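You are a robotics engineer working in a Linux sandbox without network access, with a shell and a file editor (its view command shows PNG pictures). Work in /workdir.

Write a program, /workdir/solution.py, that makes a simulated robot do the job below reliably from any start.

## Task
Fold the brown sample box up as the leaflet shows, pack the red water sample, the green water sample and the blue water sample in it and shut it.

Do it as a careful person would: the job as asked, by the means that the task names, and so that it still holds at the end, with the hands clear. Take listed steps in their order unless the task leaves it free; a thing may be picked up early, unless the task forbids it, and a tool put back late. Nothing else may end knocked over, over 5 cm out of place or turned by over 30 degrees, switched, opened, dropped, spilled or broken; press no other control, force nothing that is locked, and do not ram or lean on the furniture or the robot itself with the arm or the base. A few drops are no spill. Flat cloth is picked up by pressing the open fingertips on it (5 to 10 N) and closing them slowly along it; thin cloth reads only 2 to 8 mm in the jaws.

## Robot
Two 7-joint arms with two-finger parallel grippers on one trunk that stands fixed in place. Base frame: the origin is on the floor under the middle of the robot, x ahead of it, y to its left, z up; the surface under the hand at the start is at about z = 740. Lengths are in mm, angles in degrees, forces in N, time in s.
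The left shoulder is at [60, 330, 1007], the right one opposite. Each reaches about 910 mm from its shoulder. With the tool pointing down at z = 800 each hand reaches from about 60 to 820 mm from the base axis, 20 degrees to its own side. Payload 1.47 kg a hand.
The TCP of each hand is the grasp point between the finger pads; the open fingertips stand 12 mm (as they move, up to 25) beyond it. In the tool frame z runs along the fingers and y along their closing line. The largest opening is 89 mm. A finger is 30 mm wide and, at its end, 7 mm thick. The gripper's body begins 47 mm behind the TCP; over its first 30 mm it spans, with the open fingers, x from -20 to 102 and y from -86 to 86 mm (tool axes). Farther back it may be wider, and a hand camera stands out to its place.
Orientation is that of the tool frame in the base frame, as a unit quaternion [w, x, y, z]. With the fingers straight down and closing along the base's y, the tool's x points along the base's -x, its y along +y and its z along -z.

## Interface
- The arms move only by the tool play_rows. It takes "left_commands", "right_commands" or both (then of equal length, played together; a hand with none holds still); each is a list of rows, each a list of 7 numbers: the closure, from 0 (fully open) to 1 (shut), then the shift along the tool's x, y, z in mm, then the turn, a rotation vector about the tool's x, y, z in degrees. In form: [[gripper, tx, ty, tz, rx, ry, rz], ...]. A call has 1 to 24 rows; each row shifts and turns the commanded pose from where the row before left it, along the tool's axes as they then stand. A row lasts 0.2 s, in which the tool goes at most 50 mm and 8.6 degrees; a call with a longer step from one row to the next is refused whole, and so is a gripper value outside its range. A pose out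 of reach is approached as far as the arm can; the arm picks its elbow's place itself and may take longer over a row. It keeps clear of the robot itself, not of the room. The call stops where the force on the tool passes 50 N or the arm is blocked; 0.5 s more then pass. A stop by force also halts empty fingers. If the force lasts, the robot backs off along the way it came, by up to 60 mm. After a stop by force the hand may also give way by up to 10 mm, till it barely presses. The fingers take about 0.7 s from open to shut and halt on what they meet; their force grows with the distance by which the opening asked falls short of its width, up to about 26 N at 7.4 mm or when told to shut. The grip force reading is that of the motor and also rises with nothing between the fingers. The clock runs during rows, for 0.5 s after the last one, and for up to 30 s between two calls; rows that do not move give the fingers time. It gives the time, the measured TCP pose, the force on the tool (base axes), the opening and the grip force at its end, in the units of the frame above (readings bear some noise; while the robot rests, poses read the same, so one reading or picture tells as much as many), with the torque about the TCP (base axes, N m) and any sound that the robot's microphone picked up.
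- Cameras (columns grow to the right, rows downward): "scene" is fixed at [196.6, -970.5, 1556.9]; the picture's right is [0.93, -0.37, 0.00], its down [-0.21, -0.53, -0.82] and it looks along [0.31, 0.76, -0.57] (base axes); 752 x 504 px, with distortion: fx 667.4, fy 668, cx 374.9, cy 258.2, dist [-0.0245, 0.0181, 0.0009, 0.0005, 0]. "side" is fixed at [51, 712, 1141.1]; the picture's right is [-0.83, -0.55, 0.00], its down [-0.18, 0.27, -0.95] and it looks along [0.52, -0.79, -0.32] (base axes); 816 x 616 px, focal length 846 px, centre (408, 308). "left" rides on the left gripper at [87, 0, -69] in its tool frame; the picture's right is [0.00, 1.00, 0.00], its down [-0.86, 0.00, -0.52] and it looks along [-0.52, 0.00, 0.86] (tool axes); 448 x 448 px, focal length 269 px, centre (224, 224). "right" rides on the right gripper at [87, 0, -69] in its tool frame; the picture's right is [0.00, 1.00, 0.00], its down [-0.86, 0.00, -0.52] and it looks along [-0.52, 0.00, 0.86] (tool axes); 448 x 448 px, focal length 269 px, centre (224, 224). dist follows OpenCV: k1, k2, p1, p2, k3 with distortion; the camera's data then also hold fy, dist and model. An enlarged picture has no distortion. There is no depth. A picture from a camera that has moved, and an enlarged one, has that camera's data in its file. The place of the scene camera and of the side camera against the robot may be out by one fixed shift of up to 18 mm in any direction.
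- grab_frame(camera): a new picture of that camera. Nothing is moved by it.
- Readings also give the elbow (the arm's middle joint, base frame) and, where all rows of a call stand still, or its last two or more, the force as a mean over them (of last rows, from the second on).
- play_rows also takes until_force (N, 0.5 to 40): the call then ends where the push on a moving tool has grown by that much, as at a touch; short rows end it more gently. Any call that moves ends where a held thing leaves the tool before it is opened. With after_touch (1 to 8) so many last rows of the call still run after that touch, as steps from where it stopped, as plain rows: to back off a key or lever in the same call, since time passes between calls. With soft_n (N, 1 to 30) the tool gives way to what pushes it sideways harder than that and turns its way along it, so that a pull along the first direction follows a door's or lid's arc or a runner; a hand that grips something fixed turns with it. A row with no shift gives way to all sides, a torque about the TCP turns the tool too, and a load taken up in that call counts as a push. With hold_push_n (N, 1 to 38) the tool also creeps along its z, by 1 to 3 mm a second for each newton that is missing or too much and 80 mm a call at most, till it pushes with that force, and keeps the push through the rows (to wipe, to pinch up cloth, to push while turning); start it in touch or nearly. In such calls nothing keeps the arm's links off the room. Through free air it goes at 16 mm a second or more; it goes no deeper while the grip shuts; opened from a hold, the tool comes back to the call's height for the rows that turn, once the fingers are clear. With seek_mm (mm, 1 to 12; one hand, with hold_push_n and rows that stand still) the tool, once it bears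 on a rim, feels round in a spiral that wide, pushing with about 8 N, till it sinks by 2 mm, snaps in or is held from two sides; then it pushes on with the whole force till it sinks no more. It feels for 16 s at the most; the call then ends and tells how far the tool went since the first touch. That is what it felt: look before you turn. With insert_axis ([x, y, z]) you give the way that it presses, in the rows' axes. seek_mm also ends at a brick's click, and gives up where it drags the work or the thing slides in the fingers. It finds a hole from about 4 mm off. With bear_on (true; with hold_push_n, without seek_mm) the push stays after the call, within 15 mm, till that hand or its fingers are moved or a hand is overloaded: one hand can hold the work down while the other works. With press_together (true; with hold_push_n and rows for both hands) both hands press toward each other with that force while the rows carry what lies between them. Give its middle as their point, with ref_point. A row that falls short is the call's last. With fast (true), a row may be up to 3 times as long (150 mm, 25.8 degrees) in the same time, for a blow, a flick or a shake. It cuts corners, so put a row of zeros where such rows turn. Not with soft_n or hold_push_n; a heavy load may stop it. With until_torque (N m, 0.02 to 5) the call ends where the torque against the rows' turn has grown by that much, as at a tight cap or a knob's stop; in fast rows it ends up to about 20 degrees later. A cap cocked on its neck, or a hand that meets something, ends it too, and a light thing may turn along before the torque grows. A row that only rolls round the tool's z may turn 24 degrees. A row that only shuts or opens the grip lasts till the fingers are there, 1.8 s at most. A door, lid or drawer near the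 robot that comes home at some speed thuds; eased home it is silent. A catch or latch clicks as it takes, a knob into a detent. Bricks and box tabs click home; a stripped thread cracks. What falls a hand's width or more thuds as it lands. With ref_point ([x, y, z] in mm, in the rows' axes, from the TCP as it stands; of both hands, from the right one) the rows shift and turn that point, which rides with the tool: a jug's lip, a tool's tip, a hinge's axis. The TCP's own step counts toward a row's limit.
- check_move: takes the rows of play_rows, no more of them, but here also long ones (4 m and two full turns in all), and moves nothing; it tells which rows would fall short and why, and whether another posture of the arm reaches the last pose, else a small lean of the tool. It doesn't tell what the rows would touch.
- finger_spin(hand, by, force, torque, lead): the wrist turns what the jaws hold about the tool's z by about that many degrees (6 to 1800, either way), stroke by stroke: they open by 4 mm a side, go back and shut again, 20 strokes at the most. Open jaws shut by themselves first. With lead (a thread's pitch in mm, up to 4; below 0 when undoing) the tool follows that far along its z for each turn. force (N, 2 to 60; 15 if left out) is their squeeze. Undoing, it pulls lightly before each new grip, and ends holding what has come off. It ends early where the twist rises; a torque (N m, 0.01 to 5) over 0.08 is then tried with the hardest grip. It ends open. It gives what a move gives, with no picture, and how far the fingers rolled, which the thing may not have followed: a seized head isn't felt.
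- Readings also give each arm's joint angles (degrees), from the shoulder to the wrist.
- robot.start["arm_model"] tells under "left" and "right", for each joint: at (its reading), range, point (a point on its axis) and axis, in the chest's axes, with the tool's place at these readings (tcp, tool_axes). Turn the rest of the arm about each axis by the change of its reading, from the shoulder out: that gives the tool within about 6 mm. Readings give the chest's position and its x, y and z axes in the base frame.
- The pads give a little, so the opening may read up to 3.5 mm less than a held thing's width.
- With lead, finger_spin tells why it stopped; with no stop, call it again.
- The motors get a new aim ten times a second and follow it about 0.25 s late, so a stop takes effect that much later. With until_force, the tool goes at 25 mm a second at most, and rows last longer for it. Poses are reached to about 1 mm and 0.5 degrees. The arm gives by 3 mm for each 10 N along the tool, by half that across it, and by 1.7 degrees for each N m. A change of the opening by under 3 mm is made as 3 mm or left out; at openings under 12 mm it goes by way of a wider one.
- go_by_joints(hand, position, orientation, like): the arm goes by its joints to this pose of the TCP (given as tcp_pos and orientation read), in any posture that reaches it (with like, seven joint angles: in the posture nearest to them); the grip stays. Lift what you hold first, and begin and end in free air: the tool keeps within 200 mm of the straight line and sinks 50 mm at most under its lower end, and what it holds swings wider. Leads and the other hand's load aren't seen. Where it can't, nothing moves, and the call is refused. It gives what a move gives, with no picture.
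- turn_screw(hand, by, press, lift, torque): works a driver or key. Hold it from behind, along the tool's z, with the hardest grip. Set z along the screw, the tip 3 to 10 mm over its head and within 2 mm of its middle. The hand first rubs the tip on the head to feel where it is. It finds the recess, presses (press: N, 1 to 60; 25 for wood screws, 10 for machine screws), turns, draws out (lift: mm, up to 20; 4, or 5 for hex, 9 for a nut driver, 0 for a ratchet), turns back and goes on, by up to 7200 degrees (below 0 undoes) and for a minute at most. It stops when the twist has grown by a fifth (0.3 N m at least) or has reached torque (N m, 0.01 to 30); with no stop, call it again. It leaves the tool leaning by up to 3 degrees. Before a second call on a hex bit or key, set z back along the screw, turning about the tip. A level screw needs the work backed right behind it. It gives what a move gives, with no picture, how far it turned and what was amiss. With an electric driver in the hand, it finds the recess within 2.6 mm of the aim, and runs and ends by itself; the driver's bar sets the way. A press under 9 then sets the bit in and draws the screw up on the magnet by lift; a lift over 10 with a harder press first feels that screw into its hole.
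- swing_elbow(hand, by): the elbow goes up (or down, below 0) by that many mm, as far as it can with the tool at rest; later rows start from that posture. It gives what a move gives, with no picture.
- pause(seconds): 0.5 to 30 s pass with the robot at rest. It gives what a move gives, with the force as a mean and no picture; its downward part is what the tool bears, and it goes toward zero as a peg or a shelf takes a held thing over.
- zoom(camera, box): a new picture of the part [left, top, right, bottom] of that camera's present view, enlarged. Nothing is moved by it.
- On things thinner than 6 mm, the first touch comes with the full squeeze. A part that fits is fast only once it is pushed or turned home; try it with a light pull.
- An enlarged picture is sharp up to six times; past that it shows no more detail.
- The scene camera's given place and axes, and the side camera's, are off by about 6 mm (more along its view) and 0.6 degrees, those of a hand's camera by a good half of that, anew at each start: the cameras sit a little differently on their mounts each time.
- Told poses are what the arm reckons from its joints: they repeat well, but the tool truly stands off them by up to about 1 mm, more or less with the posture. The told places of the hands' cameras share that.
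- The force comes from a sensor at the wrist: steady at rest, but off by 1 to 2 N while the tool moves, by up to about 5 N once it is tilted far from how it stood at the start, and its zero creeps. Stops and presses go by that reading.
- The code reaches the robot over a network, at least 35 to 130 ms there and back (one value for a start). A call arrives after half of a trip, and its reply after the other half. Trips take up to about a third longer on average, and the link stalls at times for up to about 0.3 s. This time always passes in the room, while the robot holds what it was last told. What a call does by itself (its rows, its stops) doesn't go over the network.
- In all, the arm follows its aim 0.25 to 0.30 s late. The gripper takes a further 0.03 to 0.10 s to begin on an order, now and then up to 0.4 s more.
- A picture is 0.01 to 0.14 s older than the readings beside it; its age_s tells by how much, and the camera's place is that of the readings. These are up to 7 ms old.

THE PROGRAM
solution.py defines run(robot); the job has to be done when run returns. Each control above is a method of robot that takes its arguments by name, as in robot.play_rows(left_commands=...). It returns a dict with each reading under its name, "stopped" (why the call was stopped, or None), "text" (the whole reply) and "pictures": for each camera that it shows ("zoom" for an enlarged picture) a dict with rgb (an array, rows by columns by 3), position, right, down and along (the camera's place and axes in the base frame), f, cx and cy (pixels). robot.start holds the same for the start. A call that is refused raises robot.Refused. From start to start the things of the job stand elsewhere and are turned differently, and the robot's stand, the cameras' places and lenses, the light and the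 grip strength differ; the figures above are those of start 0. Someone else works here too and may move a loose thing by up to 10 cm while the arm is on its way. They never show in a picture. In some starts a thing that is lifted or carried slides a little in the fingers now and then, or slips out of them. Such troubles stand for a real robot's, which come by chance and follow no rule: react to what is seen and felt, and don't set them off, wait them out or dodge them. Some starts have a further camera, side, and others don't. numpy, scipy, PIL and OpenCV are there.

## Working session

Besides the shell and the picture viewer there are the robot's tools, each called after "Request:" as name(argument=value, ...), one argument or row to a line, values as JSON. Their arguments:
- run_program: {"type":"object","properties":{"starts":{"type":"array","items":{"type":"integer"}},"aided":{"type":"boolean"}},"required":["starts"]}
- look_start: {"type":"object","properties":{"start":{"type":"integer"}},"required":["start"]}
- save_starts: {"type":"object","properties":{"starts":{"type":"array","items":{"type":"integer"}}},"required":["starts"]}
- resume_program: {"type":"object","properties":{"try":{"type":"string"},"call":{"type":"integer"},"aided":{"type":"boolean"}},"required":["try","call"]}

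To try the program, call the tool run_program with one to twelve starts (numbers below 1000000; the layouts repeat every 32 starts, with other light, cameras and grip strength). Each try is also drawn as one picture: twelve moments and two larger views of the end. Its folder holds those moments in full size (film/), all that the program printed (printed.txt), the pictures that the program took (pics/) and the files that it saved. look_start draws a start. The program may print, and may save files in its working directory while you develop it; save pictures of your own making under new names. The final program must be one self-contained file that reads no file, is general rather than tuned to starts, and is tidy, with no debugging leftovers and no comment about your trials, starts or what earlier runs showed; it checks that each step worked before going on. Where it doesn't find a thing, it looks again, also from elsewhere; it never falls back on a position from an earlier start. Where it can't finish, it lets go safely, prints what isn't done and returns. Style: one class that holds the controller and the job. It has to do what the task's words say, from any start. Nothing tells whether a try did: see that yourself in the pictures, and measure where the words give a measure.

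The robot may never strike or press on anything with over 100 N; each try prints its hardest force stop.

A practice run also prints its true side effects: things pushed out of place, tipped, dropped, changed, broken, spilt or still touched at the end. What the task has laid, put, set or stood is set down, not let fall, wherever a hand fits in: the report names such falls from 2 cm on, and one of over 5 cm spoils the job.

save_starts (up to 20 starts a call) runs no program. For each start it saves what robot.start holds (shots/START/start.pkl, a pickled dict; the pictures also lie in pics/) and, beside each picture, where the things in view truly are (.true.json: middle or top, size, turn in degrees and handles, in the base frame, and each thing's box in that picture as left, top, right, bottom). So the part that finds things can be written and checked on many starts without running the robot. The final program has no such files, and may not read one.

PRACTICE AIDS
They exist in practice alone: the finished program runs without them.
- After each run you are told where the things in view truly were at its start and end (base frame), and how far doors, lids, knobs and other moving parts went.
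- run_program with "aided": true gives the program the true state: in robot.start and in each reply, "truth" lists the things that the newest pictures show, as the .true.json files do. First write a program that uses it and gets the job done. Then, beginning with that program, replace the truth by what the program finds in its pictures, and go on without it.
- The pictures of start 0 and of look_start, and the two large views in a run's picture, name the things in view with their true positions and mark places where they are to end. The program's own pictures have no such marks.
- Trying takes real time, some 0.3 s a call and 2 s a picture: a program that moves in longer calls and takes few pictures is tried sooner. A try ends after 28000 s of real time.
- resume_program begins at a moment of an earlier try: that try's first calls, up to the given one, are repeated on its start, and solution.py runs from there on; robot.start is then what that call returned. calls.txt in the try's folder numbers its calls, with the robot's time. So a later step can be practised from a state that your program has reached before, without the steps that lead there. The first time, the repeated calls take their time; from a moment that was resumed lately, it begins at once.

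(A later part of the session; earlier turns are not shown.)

```bash
cd /workdir; cat src/20_box.py src/30_fold.py src/40_lid.py
```

```text
    # ---- The box as it stands. ----

    def at(self, x, y, z=0.0):
        """A point of the box frame in the base frame."""
        return vec(*self.centre, self.table) + self.way(x, y, z)

    def way(self, x, y, z=0.0):
        return x * level(self.yaw) + y * level(self.yaw + 90) + z * UP

    def frames(self, angles=None):
        """For each panel, the rotation and shift that take it from the flat blank to its place in the base frame."""
        angles = {**self.angles, **(angles or {})}
        bends = turn([vec(out[1], -out[0], 0) * angles.get(name, 0.0) for name, (_, _, out, _) in PANELS.items()])
        frames = {None: (turn(self.yaw * UP), self.at(0, 0, CARD / 2))}
        for (name, (parent, crease, _, _)), bend in zip(PANELS.items(), bends):
            (rotation, shift), pivot = frames[parent], vec(*crease, 0)
            frames[name] = rotation @ bend, shift + rotation @ (pivot - bend @ pivot)
        return np.array([frames[name][0] for name in PANELS]), np.array([frames[name][1] for name in PANELS])

    def placed(self, panels, points, angles=None):
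        """Where points of the numbered panels of the flat blank are now."""
        rotations, shifts = self.frames(angles)
        return np.einsum("nij,...nj->...ni", rotations[panels], points) + shifts[panels]

    def folded(self, name, x, y, angles=None):
        return self.placed([NAMES.index(name)], vec(x, y, 0)[None], angles)[0]

    def box_balls(self):
        """Small balls along the edges of the panels that stand off the table."""
        points = self.placed(RIM_PANEL, RIM_POINT)
        points = np.vstack([points[points[:, 2] > self.table + 10], vec(0, 0, 0)])
        return np.column_stack([points, np.full(len(points), 2.0)])

    def has_side_up(self):
        return any(self.angles.get(f"{side} side", 0.0) > 60 for side in SIDES)

    def headroom(self):
        """A height over the table at which a hand passes over everything on it."""
        return max(70.0, self.placed(RIM_PANEL, RIM_POINT)[:, 2].max() - self.table + 22)

    def outline(self):
        """The corners of the box as seen from above, a convex polygon."""
        return cv2.convexHull(self.placed(RIM_PANEL, RIM_POINT)[:, :2].astype(np.float32))[:, 0]

    @contextmanager
    def supposing(self, place=None, angles=None):
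        """For planning: as if the box stood at `place` (x, y, yaw), folded to `angles`."""
        true = self.centre, self.yaw, self.angles, dict(self.samples)
        if place is not None:
            self.centre, self.yaw = vec(*place[:2]), place[2]
        self.angles = {**self.angles, **(angles or {})}
        try:
            yield
        finally:
            self.centre, self.yaw, self.angles, self.samples = true

    # ---- Folding: one hand bears on the blank while the other works. ----

    @staticmethod
    def step(options, holds, force, work, helps=None, held=None):
        """A step: the working hand's options, the poses from which the other hand may bear down with `force`, and
        `work(hand, option's index)`. `helps` lists for each option how the other hand may join in at its end;
        that hand then holds only during the first `held` poses."""
        return SimpleNamespace(options=options, holds=holds, force=force, work=work, helps=helps, held=held)

    def step_for(self, name):
        s = SIDES.get(name.split()[0])
        if name.endswith("side"):
            return self.raise_panel(name, 163.0, 12.0, [self.at(-s * x, 0) for x in (60, 45, 30)])
        if name.endswith("wing"):
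            return self.raise_panel(name, 165.0, 8.0, [self.at(-s * x, 186) for x in (60, 45, 30)])
        if name == "flap":
            return self.raise_panel(name, 100.0, 8.0, [self.at(0, y) for y in (128, 140)])
        if name.endswith("ear"):
            return self.fold_ear(name)
        return {"inner wall": self.crease_inner, "front wall": self.raise_front, "wall top": self.latch_front,
                "back wall": self.raise_lid, "lid": self.shut_lid}[name]()

    @staticmethod
    def tip_pose(point, away, lean, camera, opening=0.0):
        """The hand, leaning `away`, with the lowest edge of its tips at `point`."""
        corner = (FINGER_HALF if camera % 180 == 0 else FINGER_THICK) * (cos(lean) * away - sin(lean) * UP) * (lean > 0)
        return grip_pose(point - corner, tool_axes(heading(away) + camera, lean * away), opening)

    def hold_options(self, points, away, leans=(0, 20, 40), cameras=(0, 90, 180, 270), openings=(0.0,)):
        """Poses just over the given points of the blank, leaning `away` more or less; open tips must both come down."""
        return [[self.tip_pose(point + (CARD + 4.0) * UP, away, lean, camera, opening)]
                for point, lean, camera, opening in itertools.product(points, leans, cameras, openings)
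                if not (opening and lean and camera % 180)]

    # A lane is the upright plane in which a hand works: (point under the crease, way out to the edge, hand's axes).

    @staticmethod
    def lanes(crease, out):
        """The hand may have its camera to either side."""
        return [(crease, out, tool_axes(heading(out) + camera)) for camera in (90, 270)]

    @staticmethod
    def pad_pose(lane, u, z, lean=6.0, opening=70.0):
        """The open hand, leaning outwards, with the lower end of its outer pad at (u, z)."""
        crease, out, axes = lane
        tilt = turn(np.cross(UP, lean * out))
        low = (FINGER_HALF - 3.0) * abs(axes[2, 0]) * (tilt @ UP)
        return grip_pose(crease + u * out + z * UP + low, tilt @ axes, opening, out)

    def push_pose(self, lane, lengths, angles, lean, opening, inset=10.0):
        """The outer pad behind a row of panels at the given angles, its tip `inset` short of the free edge."""
        def along(angle):
            return vec(cos(angle), sin(angle))

        slopes = np.cumsum(angles)
        face = max(slopes[-1], 90.0 - lean)
        edge = CARD / 2 * (along(90) + along(slopes[-1] - 90)) + sum(n * along(a) for n, a in zip(lengths, slopes))
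        normal = along(face - 90)
        clear = -min(normal @ (across * along(-lean) + up * along(90 - lean)) for across, up in ((0, 1.4), (2, 0), (7, 0)))
        snug = np.interp(slopes[-1], [40, 70], [2.0, 0.0]) * along(slopes[-1])
        return self.pad_pose(lane, *(edge - snug - inset * along(face) + clear * normal), lean, opening)

    @staticmethod
    def stages(table, steps):
        """Values between the rows of a table, changing by at most `steps` at a time."""
        table = np.array(table, float)
        rows = [table[0]]
        for a, b in zip(table, table[1:]):
            rows += list(np.linspace(a, b, int(np.ceil(np.max(np.abs(b - a) / steps))) + 1)[1:])
        return rows

    def catch_edge(self, hand, lane, reach, clear=7.0, grip=12.0, stops=()):
        """Lifts a flat panel by the pad's friction on its edge; returns the lane, corrected by what was felt.
        The push on the edge is set to `grip` anew after the rows given as `stops`."""
        crease, out, axes = lane
        for _ in range(3):
            self.move(hand, [self.pad_pose(lane, reach + clear, 5)])
            if not self.touch(hand, -9 * UP, 2.0):
                raise Trouble("there is no table beside the edge of the card")
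            floor = self.pose(hand)[0][2] - self.pad_pose(lane, 0, 0)[0][2]
            floor += 0.8 if floor < -0.7 else -0.4
            free, depth = self.force(hand), 4.5
            for _ in range(5):
                self.move(hand, [self.pad_pose(lane, reach - depth, floor)], 3.0)
                push = (self.force(hand) - free) @ out
                if push > BITE - 2.0:
                    break
                depth += 0.7 * (BITE - push)
            edge = (self.pose(hand)[0] - self.pad_pose(lane, 0, 0)[0]) @ out
            give = np.clip((edge - reach + depth) / max(push, 1.0), 0.5, 1.0)
            more = 0.0
            for angles in np.split(np.arange(5.0, 46.0, 5.0), stops):
                lifted = []
                for a in angles:
                    load = turn(a * UP) @ vec(np.interp(a, [0, 15], [BITE, grip]) + more, -np.interp(a, [0, 10, 40], [0, 2.5, 4]), 0)
                    lifted.append(self.pad_pose(lane, edge - reach * (1 - cos(a)) - give * load[0],
                                                floor + reach * sin(a) - GIVE_ALONG * load[1]))
                self.stroke(hand, lifted)
                more += np.clip(grip - (self.force(hand) - free) @ (cos(a) * out + sin(a) * UP), -4, 4)
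            if (self.force(hand) - free) @ out > 1.8:
                return crease + (edge - reach + 1.6) * out + floor * UP, out, axes
            self.move(hand, [self.pad_pose(lane, reach + clear + 3, 0.7 * reach + 4)], 12.0)
        raise Trouble("the edge of the card cannot be lifted")

    def push_panel(self, hand, lane, reach, track):
        """Lets a lifted edge go, brings the pad down outside it and in behind it, and pushes it along the track."""
        point, axes, opening = track[0]
        self.move(hand, [self.pad_pose(lane, reach + 10, max(0.8 * reach, self.aim[hand][0][2] - self.pad_pose(lane, 0, -3)[0][2]))], 12.0)
        self.move(hand, [(point + 14 * lane[1] + 12 * UP, axes, opening), (point + 10 * lane[1], axes, opening)], 9.0)
        self.move(hand, track[:1], 4.0)
        self.stroke(hand, track[1:])

    def raise_panel(self, name, angle, dwell, hold_points):
        """Takes a side, a wing or the flap by its edge and holds it bent over to `angle`, since card springs back."""
        _, crease, out, outline = PANELS[name]
        reach, start = max((np.array(outline) - crease) @ out), self.angles.get(name, 0.0)
        lanes = self.lanes(self.at(*crease), self.way(*out))

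        def bend(lane):
            table = [(np.degrees(np.arcsin(12.5 / reach)), 15, 70), (50, 18, 60), (100, 18, 30), (angle, 10 if angle < 150 else 4, 30)]
            rows = [row for row in self.stages(table, [8, 6, 10]) if row[0] > min(start, 90) - 25]
            return [self.push_pose(lane, [reach], row[:1], *row[1:]) for row in rows]

        def work(hand, index):
            lane = lanes[index] if start > 20 else self.catch_edge(hand, lanes[index], reach)
            track = bend(lane)
            self.push_panel(hand, lane, reach, track)
            self.wait(dwell)
            self.move(hand, track[:-11:-2], 15.0)

        options = [[self.pad_pose(lane, reach + 7, 60 if start > 20 else 5), self.pad_pose(lane, reach + 14, 14), *bend(lane)[::-7]]
                   for lane in lanes]
        aways = [turn(aside * UP) @ -self.way(*out) for aside in ((0,) if self.has_side_up() else (0, -70, 70))]
        return self.step(options, [hold for away in aways for hold in self.hold_options(hold_points, away)], HOLD, work)

    def fold_ear(self, name, angle=162.0):
        """Sweeps an ear round its crease until it nearly lies on the side."""
        side, end, _ = name.split()
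        s, t = SIDES[side], 1 if end == "back" else -1
        slope, tip = 1 / np.tan(np.radians(self.angles[side + " side"])), 18.0
        start = min(self.angles.get(name, 0.0), -12.0)
        inward, onward = self.way(-s, 0), self.way(0, t)
        frames = [tool_axes(self.yaw + camera) for camera in (0, 180)]

        def pose(psi, axes, clear=0.0):
            hinge = self.at(s * (HALF_X + (tip - CARD / 2) * slope + clear), t * EAR_HINGE, tip)
            along, normal = cos(psi) * onward + sin(psi) * inward, sin(psi) * onward - cos(psi) * inward
            corner = sum(size * axis * np.tanh(8 * axis @ normal) for size, axis in ((FINGER_HALF, axes[:, 0]), (7.0, axes[:, 1])))
            return grip_pose(hinge + np.interp(psi, [0, 120, 160], [30, 30, 38]) * along + CARD / 2 * normal + corner, axes, 0.0)

        def work(hand, index):
            self.move(hand, [pose(psi, frames[index]) for psi in np.linspace(start, angle, 14)], 9.0)
            self.wait(2.0)
            self.move(hand, [pose(psi, frames[index]) for psi in np.linspace(angle, 70, 6)], 15.0)

        options = [[pose(start, axes, 14 + 27 * max(slope, 0)), pose(90, axes), pose(angle, axes)] for axes in frames]
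        holds = self.hold_options([self.at(0, y) for y in (135, 175, 210)], self.way(0, 1), openings=(80.0, 0.0))
        if t > 0:
            holds += self.hold_options([self.at(0, -35)], self.way(0, -1), openings=(50.0, 0.0))
        return self.step(options, holds, 24.0, work)

    def crease_inner(self):
        """Creases the inner wall alone. The pad slides down on its edge, which keeps the wall top flat on the table."""
        out, reach = self.way(0, -1), 42.0
        lanes = self.lanes(self.at(0, -116.5), out)

        def bend(lane):
            table = [(62, 0, 70, 9), (80, -8, 70, 15), (100, -10, 60, 18), (135, -10, 50, 20), (160, 0, 50, 16)]
            return [self.push_pose(lane, [reach], row[:1], *row[1:]) for row in self.stages(table, [6, 4, 10, 3])]

        def work(hand, index):
            lane = self.catch_edge(hand, lanes[index], reach, grip=17.0, stops=(3, 5))
            track = bend(lane)
            self.stroke(hand, track)
            self.wait(6.0)
            self.move(hand, [track[-6], self.pad_pose(lane, 5, 24, -8, 60), self.pad_pose(lane, 24, 36, 0)], 12.0)

        options = [[self.pad_pose(lane, reach + 7, 5), *bend(lane)[::-6]] for lane in lanes]
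        return self.step(options, self.hold_options([self.at(0, y) for y in (35, 50)], -out), HOLD, work)

    def raise_front(self):
        """Takes the front wall by the creased corner and raises it."""
        out, reach = self.way(0, -1), 51.0
        lanes = self.lanes(self.at(0, -HALF_Y), out)

        def bend(lane):
            return [self.push_pose(lane, [reach], row[:1], *row[1:]) for row in self.stages([(15, 15, 70), (50, 20, 80), (96, 22, 80)], 8.0)]

        def work(hand, index):
            lane = self.catch_edge(hand, lanes[index], reach, clear=24.0)
            track = bend(lane)
            self.push_panel(hand, lane, reach, track)
            self.wait(4.0)
            self.move(hand, track[:2:-2], 15.0)
            self.move(hand, [self.shifted(hand, 15 * out + 25 * UP)], 25.0)

        options = [[self.pad_pose(lane, reach + 24, 5), *bend(lane)[::-5]] for lane in lanes]
        return self.step(options, self.hold_options([self.at(0, y) for y in (35, 50)], -out), HOLD, work)

    def await_slack(self, hand, pose):
        """Gives card that binds the time to slide, so that the hand gets near the pose without forcing it."""
        for _ in range(4):
            if np.linalg.norm(self.pose(hand)[0] - pose[0]) < 9 and self.pose(hand)[2] < max(pose[2], 7) + 5:
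                return
            self.wait(2.0)
        if np.linalg.norm(self.force(hand)) > 22 or self.pose(hand)[2] > pose[2] + 22:
            raise Trouble("the inner wall binds")

    def latch_front(self):
        """Pinches the inner wall against the front wall; the other hand then presses the tabs into their slots."""
        out = self.way(0, -1)
        plans = list(itertools.product(self.lanes(self.at(0, -HALF_Y), out), (-45, 45)))
        tilts = list(itertools.product((50, 90), (20, 35, 50), (0, 90, 180, 270)))

        def pinch(lane, x):
            table = [(40, 22, 20, FULL_OPEN), (20, 26, 28, FULL_OPEN), (1.5, 38, 36, FULL_OPEN), (1.5, 38, 36, 42),
                     (1.5, 30, 30, 40), (1.5, 18, 24, 35), (1.5, 13, 15, 27), (1.5, 12, 6, 16), (1.5, 12, 0, 2)]
            lane = (lane[0] + self.way(x, 0), out, turn(-20.0 * np.sign(x) * out) @ lane[2])
            track = [self.pad_pose(lane, *row) for row in self.stages(table, [6, 4, 5, 7])]
            return [(track[0][0] + 15 * out + 65 * UP, *track[0][1:]), *track]

        def presses(x):
            return [[self.tip_pose(self.at(-1.2 * x, -62.5, 56), self.way(-np.sign(x) * sin(aside), cos(aside)), lean, camera)]
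                    for aside, lean, camera in tilts]

        def work(hand, index):
            track, presser = pinch(*plans[index]), HANDS[hand == "left"]
            self.move(hand, track[1:2], 20.0)
            self.stroke(hand, track[2:-12])
            for k in range(-12, 0, 3):
                self.stroke(hand, track[k:][:3])
                self.await_slack(hand, track[k:][2])
            options = presses(plans[index][1])
            margins = vec(*self.beside(presser, options, hand, self.pose(hand)))
            if margins.max() < -3:
                raise Trouble("there is no room for the second hand")
            costs = self.efforts(presser, options) + [(90 - aside) / 4 for aside, _, _ in tilts]
            press = options[np.argmax(np.where(margins > 0, margins - costs, margins - 50))][0]
            self.travel({presser: press}, 65.0)
            press = press[0] + (self.pose(hand)[0] - track[-1][0]) @ out * out, *press[1:]
            self.move(presser, [press], 10.0)
            self.touch(presser, -14 * UP, 3.0)
            for _ in range(10):
                rooms = {presser: SEAT - self.force(presser)[2], hand: 0.6 * SEAT - self.force(hand)[2]}
                if self.heard("click") or rooms[presser] < 2:
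                    break
                aims = {h: self.shifted(h, -min(3.0, GIVE_ALONG * rooms[h]) * UP) for h in HANDS}
                aims[presser] = aims[presser][0] + 0.3 * (self.force(presser) @ out) * out, *aims[presser][1:]
                if self.play({h: self.between(self.aim[h], [aims[h]], 2.0) for h in HANDS}):
                    break
            clicked = self.heard("click")
            self.stroke(hand, [self.pose(hand)[:2] + (24.0,)])
            if clicked or self.heard("click"):
                self.move(presser, [press], 12.0)
                self.lift_off([hand], 100.0)
                self.move(presser, [self.shifted(presser, -2 * out - 4 * UP)])
                self.bear_down(presser, HOLD)
            self.move(presser, [self.shifted(presser, 20 * UP)], 10.0)

        options = [[track[0], *track[::-9][::-1]] for track in (pinch(*plan) for plan in plans)]
        helps = [presses(x) for _, x in plans]
        return self.step(options, self.hold_options([self.at(0, y) for y in (35, 50)], -out), HOLD, work, helps)

    # ---- The lid. The holding hand bears on the middle sample. ----

    def lid_holds(self):
        return self.hold_options([self.at(0, -12, SAMPLE)], self.way(0, -1), (50,), (0,))

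    def raise_lid(self):
        """Lifts the lid by a wing, then pushes it over so that it stays upright."""
        out = self.way(0, 1)
        rising = self.stages([(8, 3), (30, 9), (90, 12), (90, 45)], 6.0)
        plans = list(itertools.product(SIDES, (0, 180)))
        flat = self.angles.get("back wall", 0.0) + self.angles.get("lid", 0.0) < 21

        def lift(side, camera):
            track = []
            for back, lid in np.linspace((0, 0), (45, 14), 13):
                point = self.folded(f"{side} wing", SIDES[side] * (LID_HALF + 13), 190, {"back wall": back, "lid": lid})
                track.append(grip_pose(point, tool_axes(self.yaw + 90 + camera, (25 - back - lid) * out), 0.0))
            return track

        def push(camera, back, lid, inset=18.0):
            slope = back + lid
            lean = np.interp(slope, [70, 110], [20, 35])
            face = max(slope, 90 - lean)
            corner = self.folded("lid", 0, FLAP_HINGE, {"back wall": back, "lid": lid})
            point = corner + (2.0 * sin(face) - inset * cos(face)) * out - (CARD / 2 * cos(face) + inset * sin(face)) * UP
            return grip_pose(point + FINGER_HALF * (cos(lean) * out - sin(lean) * UP), tool_axes(self.yaw + 90 + camera, lean * out), 0.0)

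        def work(hand, index):
            track = [push(plans[index][1], *row) for row in rising]
            point, axes, opening = track[0]
            if flat:
                lifted = lift(*plans[index])
                self.set_opening(hand, 0.0)
                self.stroke(hand, lifted[1:])
                self.move(hand, lifted[:4:-1])
                self.set_opening(hand, 36.0)
                self.move(hand, [self.shifted(hand, 55 * UP)], 15.0)
                self.move(hand, [(point + 45 * out + 90 * UP, axes, opening), (point + 40 * out, axes, opening)], 20.0)
            self.move(hand, track[:1], 6.0)
            self.stroke(hand, track[1:])
            self.wait(8.0)
            self.move(hand, track[:-14:-2], 20.0)
            self.move(hand, [self.shifted(hand, 30 * out + 30 * UP)])

        options = []
        for plan in plans:
            track, (point, axes, opening) = lift(*plan), push(plan[1], *rising[0])
            options.append([*[track[0][:2] + (36.0,), *track[4::4]] * flat, (point + 40 * out, axes, opening),
                            *(push(plan[1], *row) for row in rising[::-4])])
        return self.step(options, self.lid_holds(), 14.0, work)

    def clamp_pose(self, camera, back, lid, opening=85.0):
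        """The open hand behind the lid: its inner fingertip presses the lid, its outer pad ends behind the back wall."""
        out, slope = self.way(0, 1), back + lid
        hinge = self.folded("lid", 0, LID_HINGE, {"back wall": back})
        along, normal = cos(slope) * out + sin(slope) * UP, sin(slope) * out - cos(slope) * UP
        lean = min(np.interp(slope, [90, 130], [34, 30]), np.degrees(np.arcsin(min(1.0, (14 + 80 * sin(max(slope, 90))) / opening))))
        across = cos(lean) * out - sin(lean) * UP
        clear = CARD / 2 + max(0.0, FINGER_THICK * across @ normal)
        reach = np.interp(slope, [90, 150], [100, 80])
        if slope > 150:
            reach = min(84.0, (self.at(0, HALF_Y + 1.0) - hinge - clear * normal - opening * across) @ out / cos(slope))
        point = hinge + reach * along + clear * normal
        return grip_pose(point, tool_axes(self.yaw + 90 + camera, lean * out), opening, -out)

    def tuck_pose(self, lid, flap, beyond, lean=8.0):
        """The shut hand in front of the lid, the inner edge of its tip on the flap's outer face or `beyond` it."""
        out, face = self.way(0, 1), 91.0 + lid + flap
        point = self.folded("flap", 0, FLAP_HINGE + 22.0, {"back wall": 91.0, "lid": lid, "flap": flap})
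        point = point + (CARD / 2 - beyond) * (sin(face) * out - cos(face) * UP)
        return grip_pose(point - FINGER_HALF * (cos(lean) * out + sin(lean) * UP), tool_axes(self.yaw - 90, -lean * out), 0.0)

    def shut_lid(self):
        """One hand brings the lid down while the other bends the flap in behind the front wall, where it wedges."""
        out, cameras = self.way(0, 1), (90, 270)
        upright, lowered = self.stages([(50, 25), (90, 25), (91, 38)], 5.0), self.stages([(91, 38), (91, 68)], 5.0)
        ready = self.tuck_pose(68, 50, -10)

        def entry(pose, shift):
            return pose[0] + shift * out, *pose[1:]

        def work(hand, index):
            camera, other = cameras[index], HANDS[hand == "left"]
            self.move(hand, [self.clamp_pose(camera, *row) for row in upright], 15.0)
            retreat = [self.tip_pose(self.at(0, y, z), -out, lean, 0) for y, z, lean in ((-15, 40, 50), (-45, 56, 42), (-95, 62, 24))]
            self.move(other, retreat + [entry(ready, -40)], 25.0)
            self.bearing.discard(other)
            if not self.settle([other]):
                self.move(other, [entry(ready, -40)])
            self.stroke(hand, [self.clamp_pose(camera, *row) for row in lowered[1:]])
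            self.move(other, [ready], 15.0)
            self.stroke(other, [self.tuck_pose(68, flap, beyond) for flap, beyond in np.linspace((52, 0), (102, TUCK), 12)])
            for lid, flap in np.linspace((68, 102), (75.5, 97), 4)[1:]:
                if self.play({hand: [self.clamp_pose(camera, 91, lid)], other: [self.tuck_pose(lid, flap, TUCK)]}):
                    raise Trouble("the flap does not go in")
            self.move(other, [self.shifted(other, -15 * out + 3 * UP)], 4.0)
            self.move(other, [self.shifted(other, -30 * out + 40 * UP)], 15.0)
            self.stroke(hand, [self.clamp_pose(camera, 91, lid) for lid in np.linspace(79, 92, 8)])
            self.wait(3.0)
            self.move(hand, [self.shifted(hand, 5 * out + 8 * UP), self.shifted(hand, 10 * out + 70 * UP)], 8.0)

        options = [[entry(self.clamp_pose(camera, *upright[0]), 35),
                    *(self.clamp_pose(camera, *row) for row in ((70, 25), (91, 38), (91, 92), (91, 55), (91, 68)))]
                   for camera in cameras]
        tucks = [[entry(ready, -40), self.tuck_pose(68, 102, TUCK)]]
        return self.step(options, self.lid_holds(), 14.0, work, [tucks] * 2, held=3)
```

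```bash
cd /workdir; cat src/50_samples.py src/60_place.py src/70_job.py src/90_run.py
```

```text
    # ---- The samples. ----

    def loose_samples(self):
        return [colour for colour in SLOTS if colour not in self.packed]

    def sample_balls(self, colours):
        return np.array([(*(self.samples[colour][0] + k * level(self.samples[colour][1])[:2]), self.table + SAMPLE / 2, 16.0)
                         for colour in colours for k in (-23, 0, 23)]).reshape(-1, 4)

    def holding(self, grip, centre, angle, floor=0.0, opening=None):
        """The pose in which the hand has a lying sample in the given grip: (camera's heading from its axis, lean)."""
        camera, lean = grip
        width = SAMPLE_LENGTH if camera % 180 else SAMPLE
        axes = tool_axes(angle + camera, -lean * level(angle + camera))
        depth = (SAMPLE / 2 - max(9.0, 5 + FINGER_HALF * sin(lean))) / cos(lean)
        point = grip_pose(vec(*centre, self.table + floor + SAMPLE / 2) + depth * axes[:, 2], axes, width)[0]
        return point, axes, width if opening is None else min(width + opening, FULL_OPEN)

    def choose_carry(self, colour, places, cameras):
        """The best hand, grip and jaw opening to take a sample to one of the places (centre, heading, floor), or None."""
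        obstacles = np.vstack([self.box_balls(), self.sample_balls(set(SLOTS) - {colour})])
        for gap, margin in ((24.0, 2.5), (12.0, 2.5), (8.0, 6.0)):
            plans = list(itertools.product(itertools.product(cameras, (0, 20, 35)), range(len(places))))
            options = [[self.holding(grip, *self.samples[colour], opening=gap), self.holding(grip, *places[k])]
                       for grip, k in plans]
            choice = self.choose_one(options, [obstacles - (0, 0, 0, margin)],
                                     [0.15 * lean + 4 * (camera % 180 > 0) + 0.2 * k for (camera, lean), k in plans])
            if choice:
                grip, k = plans[choice.index]
                return choice.hand, grip, gap, places[k]
        return None

    def carry(self, colour, places, cameras=SIDE_GRIP):
        """Takes a sample, after a close look at it, and sets it down on one of the places; tells whether it arrived."""
        for _ in range(4):
            plan = self.choose_carry(colour, places, cameras)
            if plan is None:
                return False
            hand, grip, gap, place = plan
            other = HANDS[hand == "left"]
            centre, angle = self.samples[colour]
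            self.travel({hand: self.holding(grip, centre, angle, opening=30.0), other: self.rest_pose(other)}, self.headroom() + 15)
            sighting = self.sight_sample([self.view(hand)], colour)
            if sighting is None:
                self.find_samples([colour])
                continue
            self.samples[colour] = sighting[0], angle + wrap(2 * (sighting[1] - angle)) / 2
            if np.linalg.norm(self.samples[colour][0] - centre) < 12 and abs(self.samples[colour][1] - angle) < 15:
                break
        else:
            raise Trouble(f"the {colour} sample cannot be seen from close by")
        pick, put = self.holding(grip, *self.samples[colour], opening=gap), self.holding(grip, *place, opening=-8.0)
        self.move(hand, [self.raised(pick, self.headroom())])
        self.move(hand, [pick], 15.0)
        self.set_opening(hand, put[2])
        if self.pose(hand)[2] < put[2] + 3:
            raise Trouble(f"the {colour} sample is not between the fingers")
        self.carrier = hand
        if not self.set_down(hand, put):
            self.set_down(hand, pick[:2] + put[2:])
            raise Trouble(f"something is in the way of the {colour} sample")
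        self.samples[colour] = vec(*place[0]), place[1]
        return True

    def set_down(self, hand, pose):
        """Brings what the hand holds to the pose and lets it go on touch; tells whether it got down so far."""
        self.travel({hand: pose}, self.headroom() - 8, gentle=True)
        if self.pose(hand)[2] < pose[2] + 3:
            raise Trouble("the sample has slipped out")
        if not self.touch(hand, pose[0] - self.aim[hand][0] + 12 * UP, 6.0, 10.0):
            self.touch(hand, -16 * UP, 3.0)
        if self.aim[hand][0][2] > pose[0][2] + 25:
            return False
        self.set_opening(hand, pose[2] + 15)
        self.carrier = None
        self.lift_off([hand])
        return True

    def parking_places(self, colour, path):
        """Places on free table to which a hand can take a sample, clear of the box on its path and of the work on it; or None."""
        with self.supposing(path[-1], dict.fromkeys(PANELS, 0.0)):
            elbow_room = [self.at(x, y)[:2] for x in (-165, 165) for y in (-50, 220)] + [self.at(0, y)[:2] for y in (-200, 320)]
            keep_out = cv2.convexHull(np.float32([*self.outline(), *elbow_room]))[:, 0]
        spots = MAP[::5, ::5].reshape(-1, 2)
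        spots = spots[(self.on_table(spots) > 42) & (spots[:, 0] > 230)]
        gaps = distance.cdist(spots, [self.samples[other][0] for other in SLOTS])
        others = np.delete(gaps, list(SLOTS).index(colour), 1).min(1)
        free = (others > 85) & (outside(self.swept(path), spots) > 48) & (self.off_leaflet(self.on_top(spots)) > 60)
        room = np.min([outside(keep_out, spots), others - 50, self.on_table(spots)], 0)
        scores = np.minimum(room, 70) - 0.02 * np.linalg.norm(spots - self.samples[colour][0], axis=1)
        best = []
        for shoulder, limit in itertools.product(SHOULDERS.values(), (620, 700, 780)):
            reach = np.linalg.norm(spots - shoulder, axis=1)
            score = np.where(free & (room > 0) & (260 < reach) & (reach < limit), scores - 0.2 * np.maximum(reach - 660, 0), -np.inf)
            best.append((score.max(), *spots[np.argmax(score)], heading(spots[np.argmax(score)] - shoulder)))
        for score, x, y, bearing in sorted(set(best), reverse=True):
            places = [(vec(x, y), bearing + angle, 0.0) for angle in (0, 180, 90, 270)]
            if np.isfinite(score) and self.choose_carry(colour, places, ANY_GRIP):
                return places
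        return None

    def park(self, colour, path):
        places = self.parking_places(colour, path)
        if not (places and self.carry(colour, places, ANY_GRIP)):
            raise Trouble(f"the {colour} sample cannot be laid aside")

    def can_park(self, colours, path):
        with self.supposing():
            for colour in colours:
                places = self.parking_places(colour, path)
                if places is None:
                    return False
                self.samples[colour] = places[0][:2]
        return True

    def in_slot(self, colour):
        centre, angle = self.samples[colour]
        across, along = turn(-self.yaw * UP)[:2, :2] @ (centre - self.centre)
        return colour not in self.unseen and abs(across - SLOTS[colour]) < 14 and abs(along - 4) < 22 and abs(cos(angle - self.yaw)) < sin(15)

    def pack(self, colour):
        """Lays a sample into its place in the box, lengthwise from front to back."""
        def places():
            return [(self.at(SLOTS[colour], 4)[:2], self.yaw + end, CARD) for end in (90, -90)]

        if not self.carry(colour, places()):
            self.park(colour, [None])
            if not self.carry(colour, places()):
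                raise Trouble(f"the {colour} sample cannot be brought to the box")

    # ---- Where the box should stand, so that both hands can work on it. ----

    def ease(self, index, place=None):
        """The margin with which the hands could do a step of those to do, with the box at `place`."""
        with self.supposing(place, {panel: angle for name in self.todo[:index] for panel, angle in FOLDS[name][0].items()}):
            choice = self.choose_pair(self.step_for(self.todo[index]))
        return choice.margin if choice else 0.0

    def steps_doable(self, place, margin, first=0):
        return next((k for k in range(first, len(self.todo)) if self.ease(k, place) <= margin), len(self.todo))

    def standing_room(self, place):
        """How far the box's floor lies within the table's edges, and its outline before the leaflet."""
        with self.supposing(place):
            floor = [self.at(x, y) for x in (-HALF_X, HALF_X) for y in (-HALF_Y, HALF_Y)]
            outline = self.outline()
        return vec(self.on_table(floor).min(), self.off_leaflet(self.on_top(outline)).min())

    def swept(self, path):
        """The convex polygon that the box covers on its way along the path."""
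        corners = []
        for place in path:
            with self.supposing(place):
                corners.append(self.outline())
        return cv2.convexHull(np.vstack(corners))[:, 0]

    def in_the_way(self, path):
        """The samples on the table that the box would meet on the path."""
        loose = self.loose_samples()
        gaps = np.full(3 * len(loose), np.inf)
        for place in path[1:]:
            gaps = np.minimum(gaps, outside(self.swept([place]), self.sample_balls(loose)[:, :2]))
        now = outside(self.outline(), self.sample_balls(loose)[:, :2])
        return [colour for colour, near in zip(loose, (gaps < np.minimum(now - 2, 20)).reshape(-1, 3)) if near.any()]

    def drag_tracks(self, path):
        """The ways in which a hand can have the box by a standing side all along the path."""
        tracks = []
        for (side, s), camera in itertools.product(SIDES.items(), (90, 270)):
            angle = self.angles.get(f"{side} side", 0.0)
            if angle > 60:
                track = []
                for place in path:
                    with self.supposing(place):
                        track.append(grip_pose(self.folded(f"{side} side", s * (HALF_X + 15), 0), tool_axes(self.yaw + camera), 0.0))
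                tracks.append([track[0][:2] + (22 + 90 * max(cos(angle), 0),), *track])
        return tracks

    def drag_path(self, goal):
        """A path on which the box can be slid to the goal: turning first, meanwhile or last; or None."""
        start = vec(*self.centre, self.yaw)
        goal = vec(*goal[:2], self.yaw + wrap(goal[2] - self.yaw))
        least, paths = np.minimum(self.standing_room(start) - 3, 10), []
        for corner in ((start + goal) / 2, vec(*goal[:2], start[2]), vec(*start[:2], goal[2])):
            path = self.stages([start, corner, goal], [12, 12, 4])
            if all((self.standing_room(place) > least).all() for place in path[::2]):
                paths.append((len(self.in_the_way(path[::-3][::-1])), len(paths), path))
        for _, _, path in sorted(paths):
            if self.choose_one(self.drag_tracks([path[0], *path[::-5][::-1]])) and self.can_park(self.in_the_way(path), path):
                return path
        return None

    def better_place(self):
        """The path to a place at which more of the next steps can be done than here, as many as possible; or None."""
        ranked = []
        for place in itertools.product(range(380, 621, 30), range(-210, 151, 30), range(-180, 180, 30)):
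            swing = abs(wrap(place[2] - self.yaw))
            if swing < 135 and (self.standing_room(place) > (15, 20)).all():
                crowd = len(self.in_the_way([None, place]))
                ranked.append((np.linalg.norm(place[:2] - self.centre) / 60 + swing / 30 + 2 * crowd, place))
        best, most, hard = None, self.steps_doable(None, 2.0), []
        for _, place in sorted(ranked):
            if most == len(self.todo):
                break
            failed = next((k for k in dict.fromkeys([*hard, *range(most, -1, -1)]) if self.ease(k, place) <= 5.0), None)
            if failed is not None:
                hard = [failed] + [k for k in hard if k != failed][:2]
            elif path := self.drag_path(place):
                best, most = path, self.steps_doable(place, 5.0, most + 1)
        return best

    def drag(self, path):
        """Clears the way, takes the box by a standing side and slides it along the path."""
        for colour in self.in_the_way(path):
            self.park(colour, path)
        tracks = self.drag_tracks(path)
        choice = self.choose_one(tracks)
        if choice is None:
            raise Trouble("no hand can slide the box")
        hand, other, before = choice.hand, HANDS[choice.hand == "left"], vec(*self.centre, self.yaw)
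        self.hover({hand: tracks[choice.index][0], other: self.rest_pose(other)}, [hand])
        track = self.drag_tracks(path + np.linspace(vec(*self.centre, self.yaw) - before, 0, len(path)))[choice.index]
        self.move(hand, track[:1], 15.0)
        self.set_opening(hand, 0.0)
        self.stroke(hand, track[2:])
        self.set_opening(hand, track[0][2])
        self.centre, self.yaw = path[-1][:2], path[-1][2]
        self.lift_off([hand])

    # ---- Finding things, and the job itself. ----

    def look(self, viewpoint, spot=None, height=300.0):
        """Both hands' views of a spot (the middle of the box, unless given) from high above."""
        ahead, aside, spin = VIEWPOINTS[viewpoint % len(VIEWPOINTS)]
        x, y = np.clip(self.outline().mean(0) if spot is None else spot, (400, -130), (560, 130))
        goals = {hand: (vec(x + ahead, y - s * aside, self.table + height + 15), tool_axes(-s * spin), FULL_OPEN)
                 for hand, s in SIDES.items()}
        with suppress(Trouble):
            self.travel(goals)
            if self.untwist(HANDS):
                self.travel(goals)
            self.raise_elbows()
        return [self.view(hand) for hand in HANDS]

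    def note_samples(self, views, colours):
        """Notes where the views show these samples; returns those that they don't show."""
        sightings = {colour: self.sight_sample(views, colour) for colour in colours}
        self.samples.update({colour: sighting for colour, sighting in sightings.items() if sighting})
        return [colour for colour in colours if not sightings[colour]]

    def find_samples(self, colours):
        """Looks from one place after another until the samples are found."""
        spots = [self.samples[colours[0]][0]] * 3 if colours[0] in self.samples else []
        for viewpoint, spot in enumerate(spots + [(560, 130), (560, -130), (400, 130), (400, -130)] * 2):
            colours = self.note_samples(self.look(viewpoint, spot), colours)
            if not colours:
                return
        raise Trouble(f"the {colours[0]} sample cannot be found")

    def survey(self):
        """Finds the blank, the samples, the table's edges and the leaflet."""
        views = [self.view(hand, self.robot.start["pictures"][hand]) for hand in HANDS]
        for spot in ((500, -30), (540, 60), (460, -100)):
            for viewpoint in (1, 2, 0):
                views += self.look(viewpoint, spot, 320.0)
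            self.table, self.mounts = TABLE, {hand: np.zeros(6) for hand in HANDS}
            self.search_box(views, range(0, 360, 4))
            if self.fit_box(views, calibrate=True) > 0.7:
                break
            views = []
        else:
            raise Trouble("the blank cannot be found")
        missing = self.note_samples(views, list(SLOTS))
        edges = [self.edge_cells(view) for view in views]
        self.find_table(edges)
        self.find_leaflet(edges)
        if missing:
            self.find_samples(missing)

    def hover(self, goals, hands):
        """Brings the hands over their goals and makes sure, by a close look, that the box is still where it was."""
        self.travel(goals)
        centre, yaw = self.centre, self.yaw
        with self.supposing():
            there = self.fit_box([self.view(hand) for hand in hands]) > 0.3 and self.is_near(centre, yaw, 4.0)
        if not there:
            self.check_box()
            if not self.is_near(centre, yaw, 8.0):
                raise Trouble("the box has been moved")
            self.travel(goals)

    def is_near(self, centre, yaw, tolerance):
        return np.linalg.norm(self.centre - centre) < tolerance and abs(wrap(self.yaw - yaw)) < 0.4 * tolerance

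    def check_box(self, guesses=({},), satisfied=lambda: True):
        """Measures the box and the samples, and looks from more places while the result does not satisfy."""
        views = []
        for viewpoint in range(6):
            views += self.look(viewpoint)
            if not self.locate_box(views, guesses, range(-60, 61, 4) if viewpoint < 2 else range(0, 360, 4)):
                views = []
                continue
            self.unseen = self.note_samples(views, self.loose_samples())
            if satisfied() or len(views) > 5:
                return
        raise Trouble("the box cannot be found")

    def make_way(self):
        """Slides the box to where more of the next steps can be done, if there is such a place."""
        path = self.has_side_up() and self.better_place()
        if path:
            self.drag(path)
            self.check_box()

    def fold(self, name):
        """One try at the next step."""
        if self.ease(0) <= 2.0:
            self.make_way()
        step = self.step_for(name)
        choice = self.choose_pair(step)
        if choice is None:
            raise Trouble(f"the hands cannot both reach the {name}")
        for colour in self.loose_samples():
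            if gap_between(choice.balls, self.sample_balls([colour])) < 6 or outside(self.outline(), [self.samples[colour][0]]) < 0:
                self.park(colour, [None])
        self.hover({choice.worker: step.options[choice.index][0], choice.holder: step.holds[choice.hold][0]}, HANDS)
        step = self.step_for(name)
        hold = step.holds[choice.hold][0]
        self.move(choice.holder, [hold], 30.0)
        self.bear_down(choice.holder, step.force)
        self.centre = self.centre + 0.5 * (self.pose(choice.holder)[0] - hold[0])[:2]
        step = self.step_for(name)
        self.move(choice.worker, step.options[choice.index][:1], 30.0)
        step.work(choice.worker, choice.index)
        with self.supposing(None, FOLDS[name][0]):
            height = self.headroom()
        self.lift_off(HANDS, max(height, self.headroom()))

    def is_folded(self, name):
        goal, least = FOLDS[name]

        def bent():
            return sum(map(self.angles.get, goal)) > least

        self.check_box([goal, {crease: self.angles.get(crease, 0.0) for crease in goal}], bent)
        if name == "wall top" and bent():
            self.angles.update(LOCKED)
        return bent()

    def let_go(self):
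        """Sets down what is carried, opens what is shut on something and lifts both hands clear."""
        for hand in HANDS:
            self.resync(hand)
            if hand == self.carrier and self.pose(hand)[2] > self.aim[hand][2] + 3:
                self.touch(hand, (self.table + 10 - self.aim[hand][0][2]) * UP, 3.0, 4.0)
            if hand not in self.bearing and self.reading[hand + "_gripper_force"] > 8:
                self.set_opening(hand, min(self.pose(hand)[2] + 14, FULL_OPEN))
        self.carrier = None
        for hand in sorted(HANDS, key=self.bearing.__contains__):
            self.lift_off([hand])

    def insist(self, what, attempt, done):
        """Tries until a look shows that it is done."""
        for _ in range(4):
            try:
                attempt()
            except (Trouble, self.robot.Refused) as trouble:
                print(f"While trying to {what}: {trouble}.")
                self.let_go()
            if done():
                return
        raise Trouble(f"could not {what}")

    def do_job(self):
        self.survey()
        if self.ease(1) > self.ease(0):
            self.todo[:2] = self.todo[1::-1]
        self.go_on()

    def go_on(self):
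        while self.todo:
            name = self.todo[0]
            if len(self.todo) == len(FOLDS) - 1 or name == "back wall":
                self.insist("slide the box", self.make_way, lambda: True)
            for colour in self.loose_samples() if name == "back wall" else ():
                self.insist(f"pack the {colour} sample", lambda: self.pack(colour), lambda: self.is_packed(colour))
                self.packed.add(colour)
            self.insist(f"fold the {name}", lambda: self.fold(name), lambda: self.is_folded(name))
            self.todo.pop(0)

    def is_packed(self, colour):
        self.check_box(satisfied=lambda: self.in_slot(colour))
        return self.in_slot(colour)

    def run(self):
        try:
            self.do_job()
            print("The box is folded, packed and shut.")
        except (Trouble, self.robot.Refused) as trouble:
            undone = [f"folding the {name}" for name in self.todo] + [f"packing the {colour} sample" for colour in self.loose_samples()]
            print(f"Stopped: {trouble}. Not done: {', '.join(undone)}.")
        try:
            self.let_go()
            self.travel({hand: self.rest_pose(hand) for hand in HANDS})
        except (Trouble, self.robot.Refused) as trouble:
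            print(f"The hands stay where they are: {trouble}.")


def run(robot):
    BoxPacker(robot).run()
```

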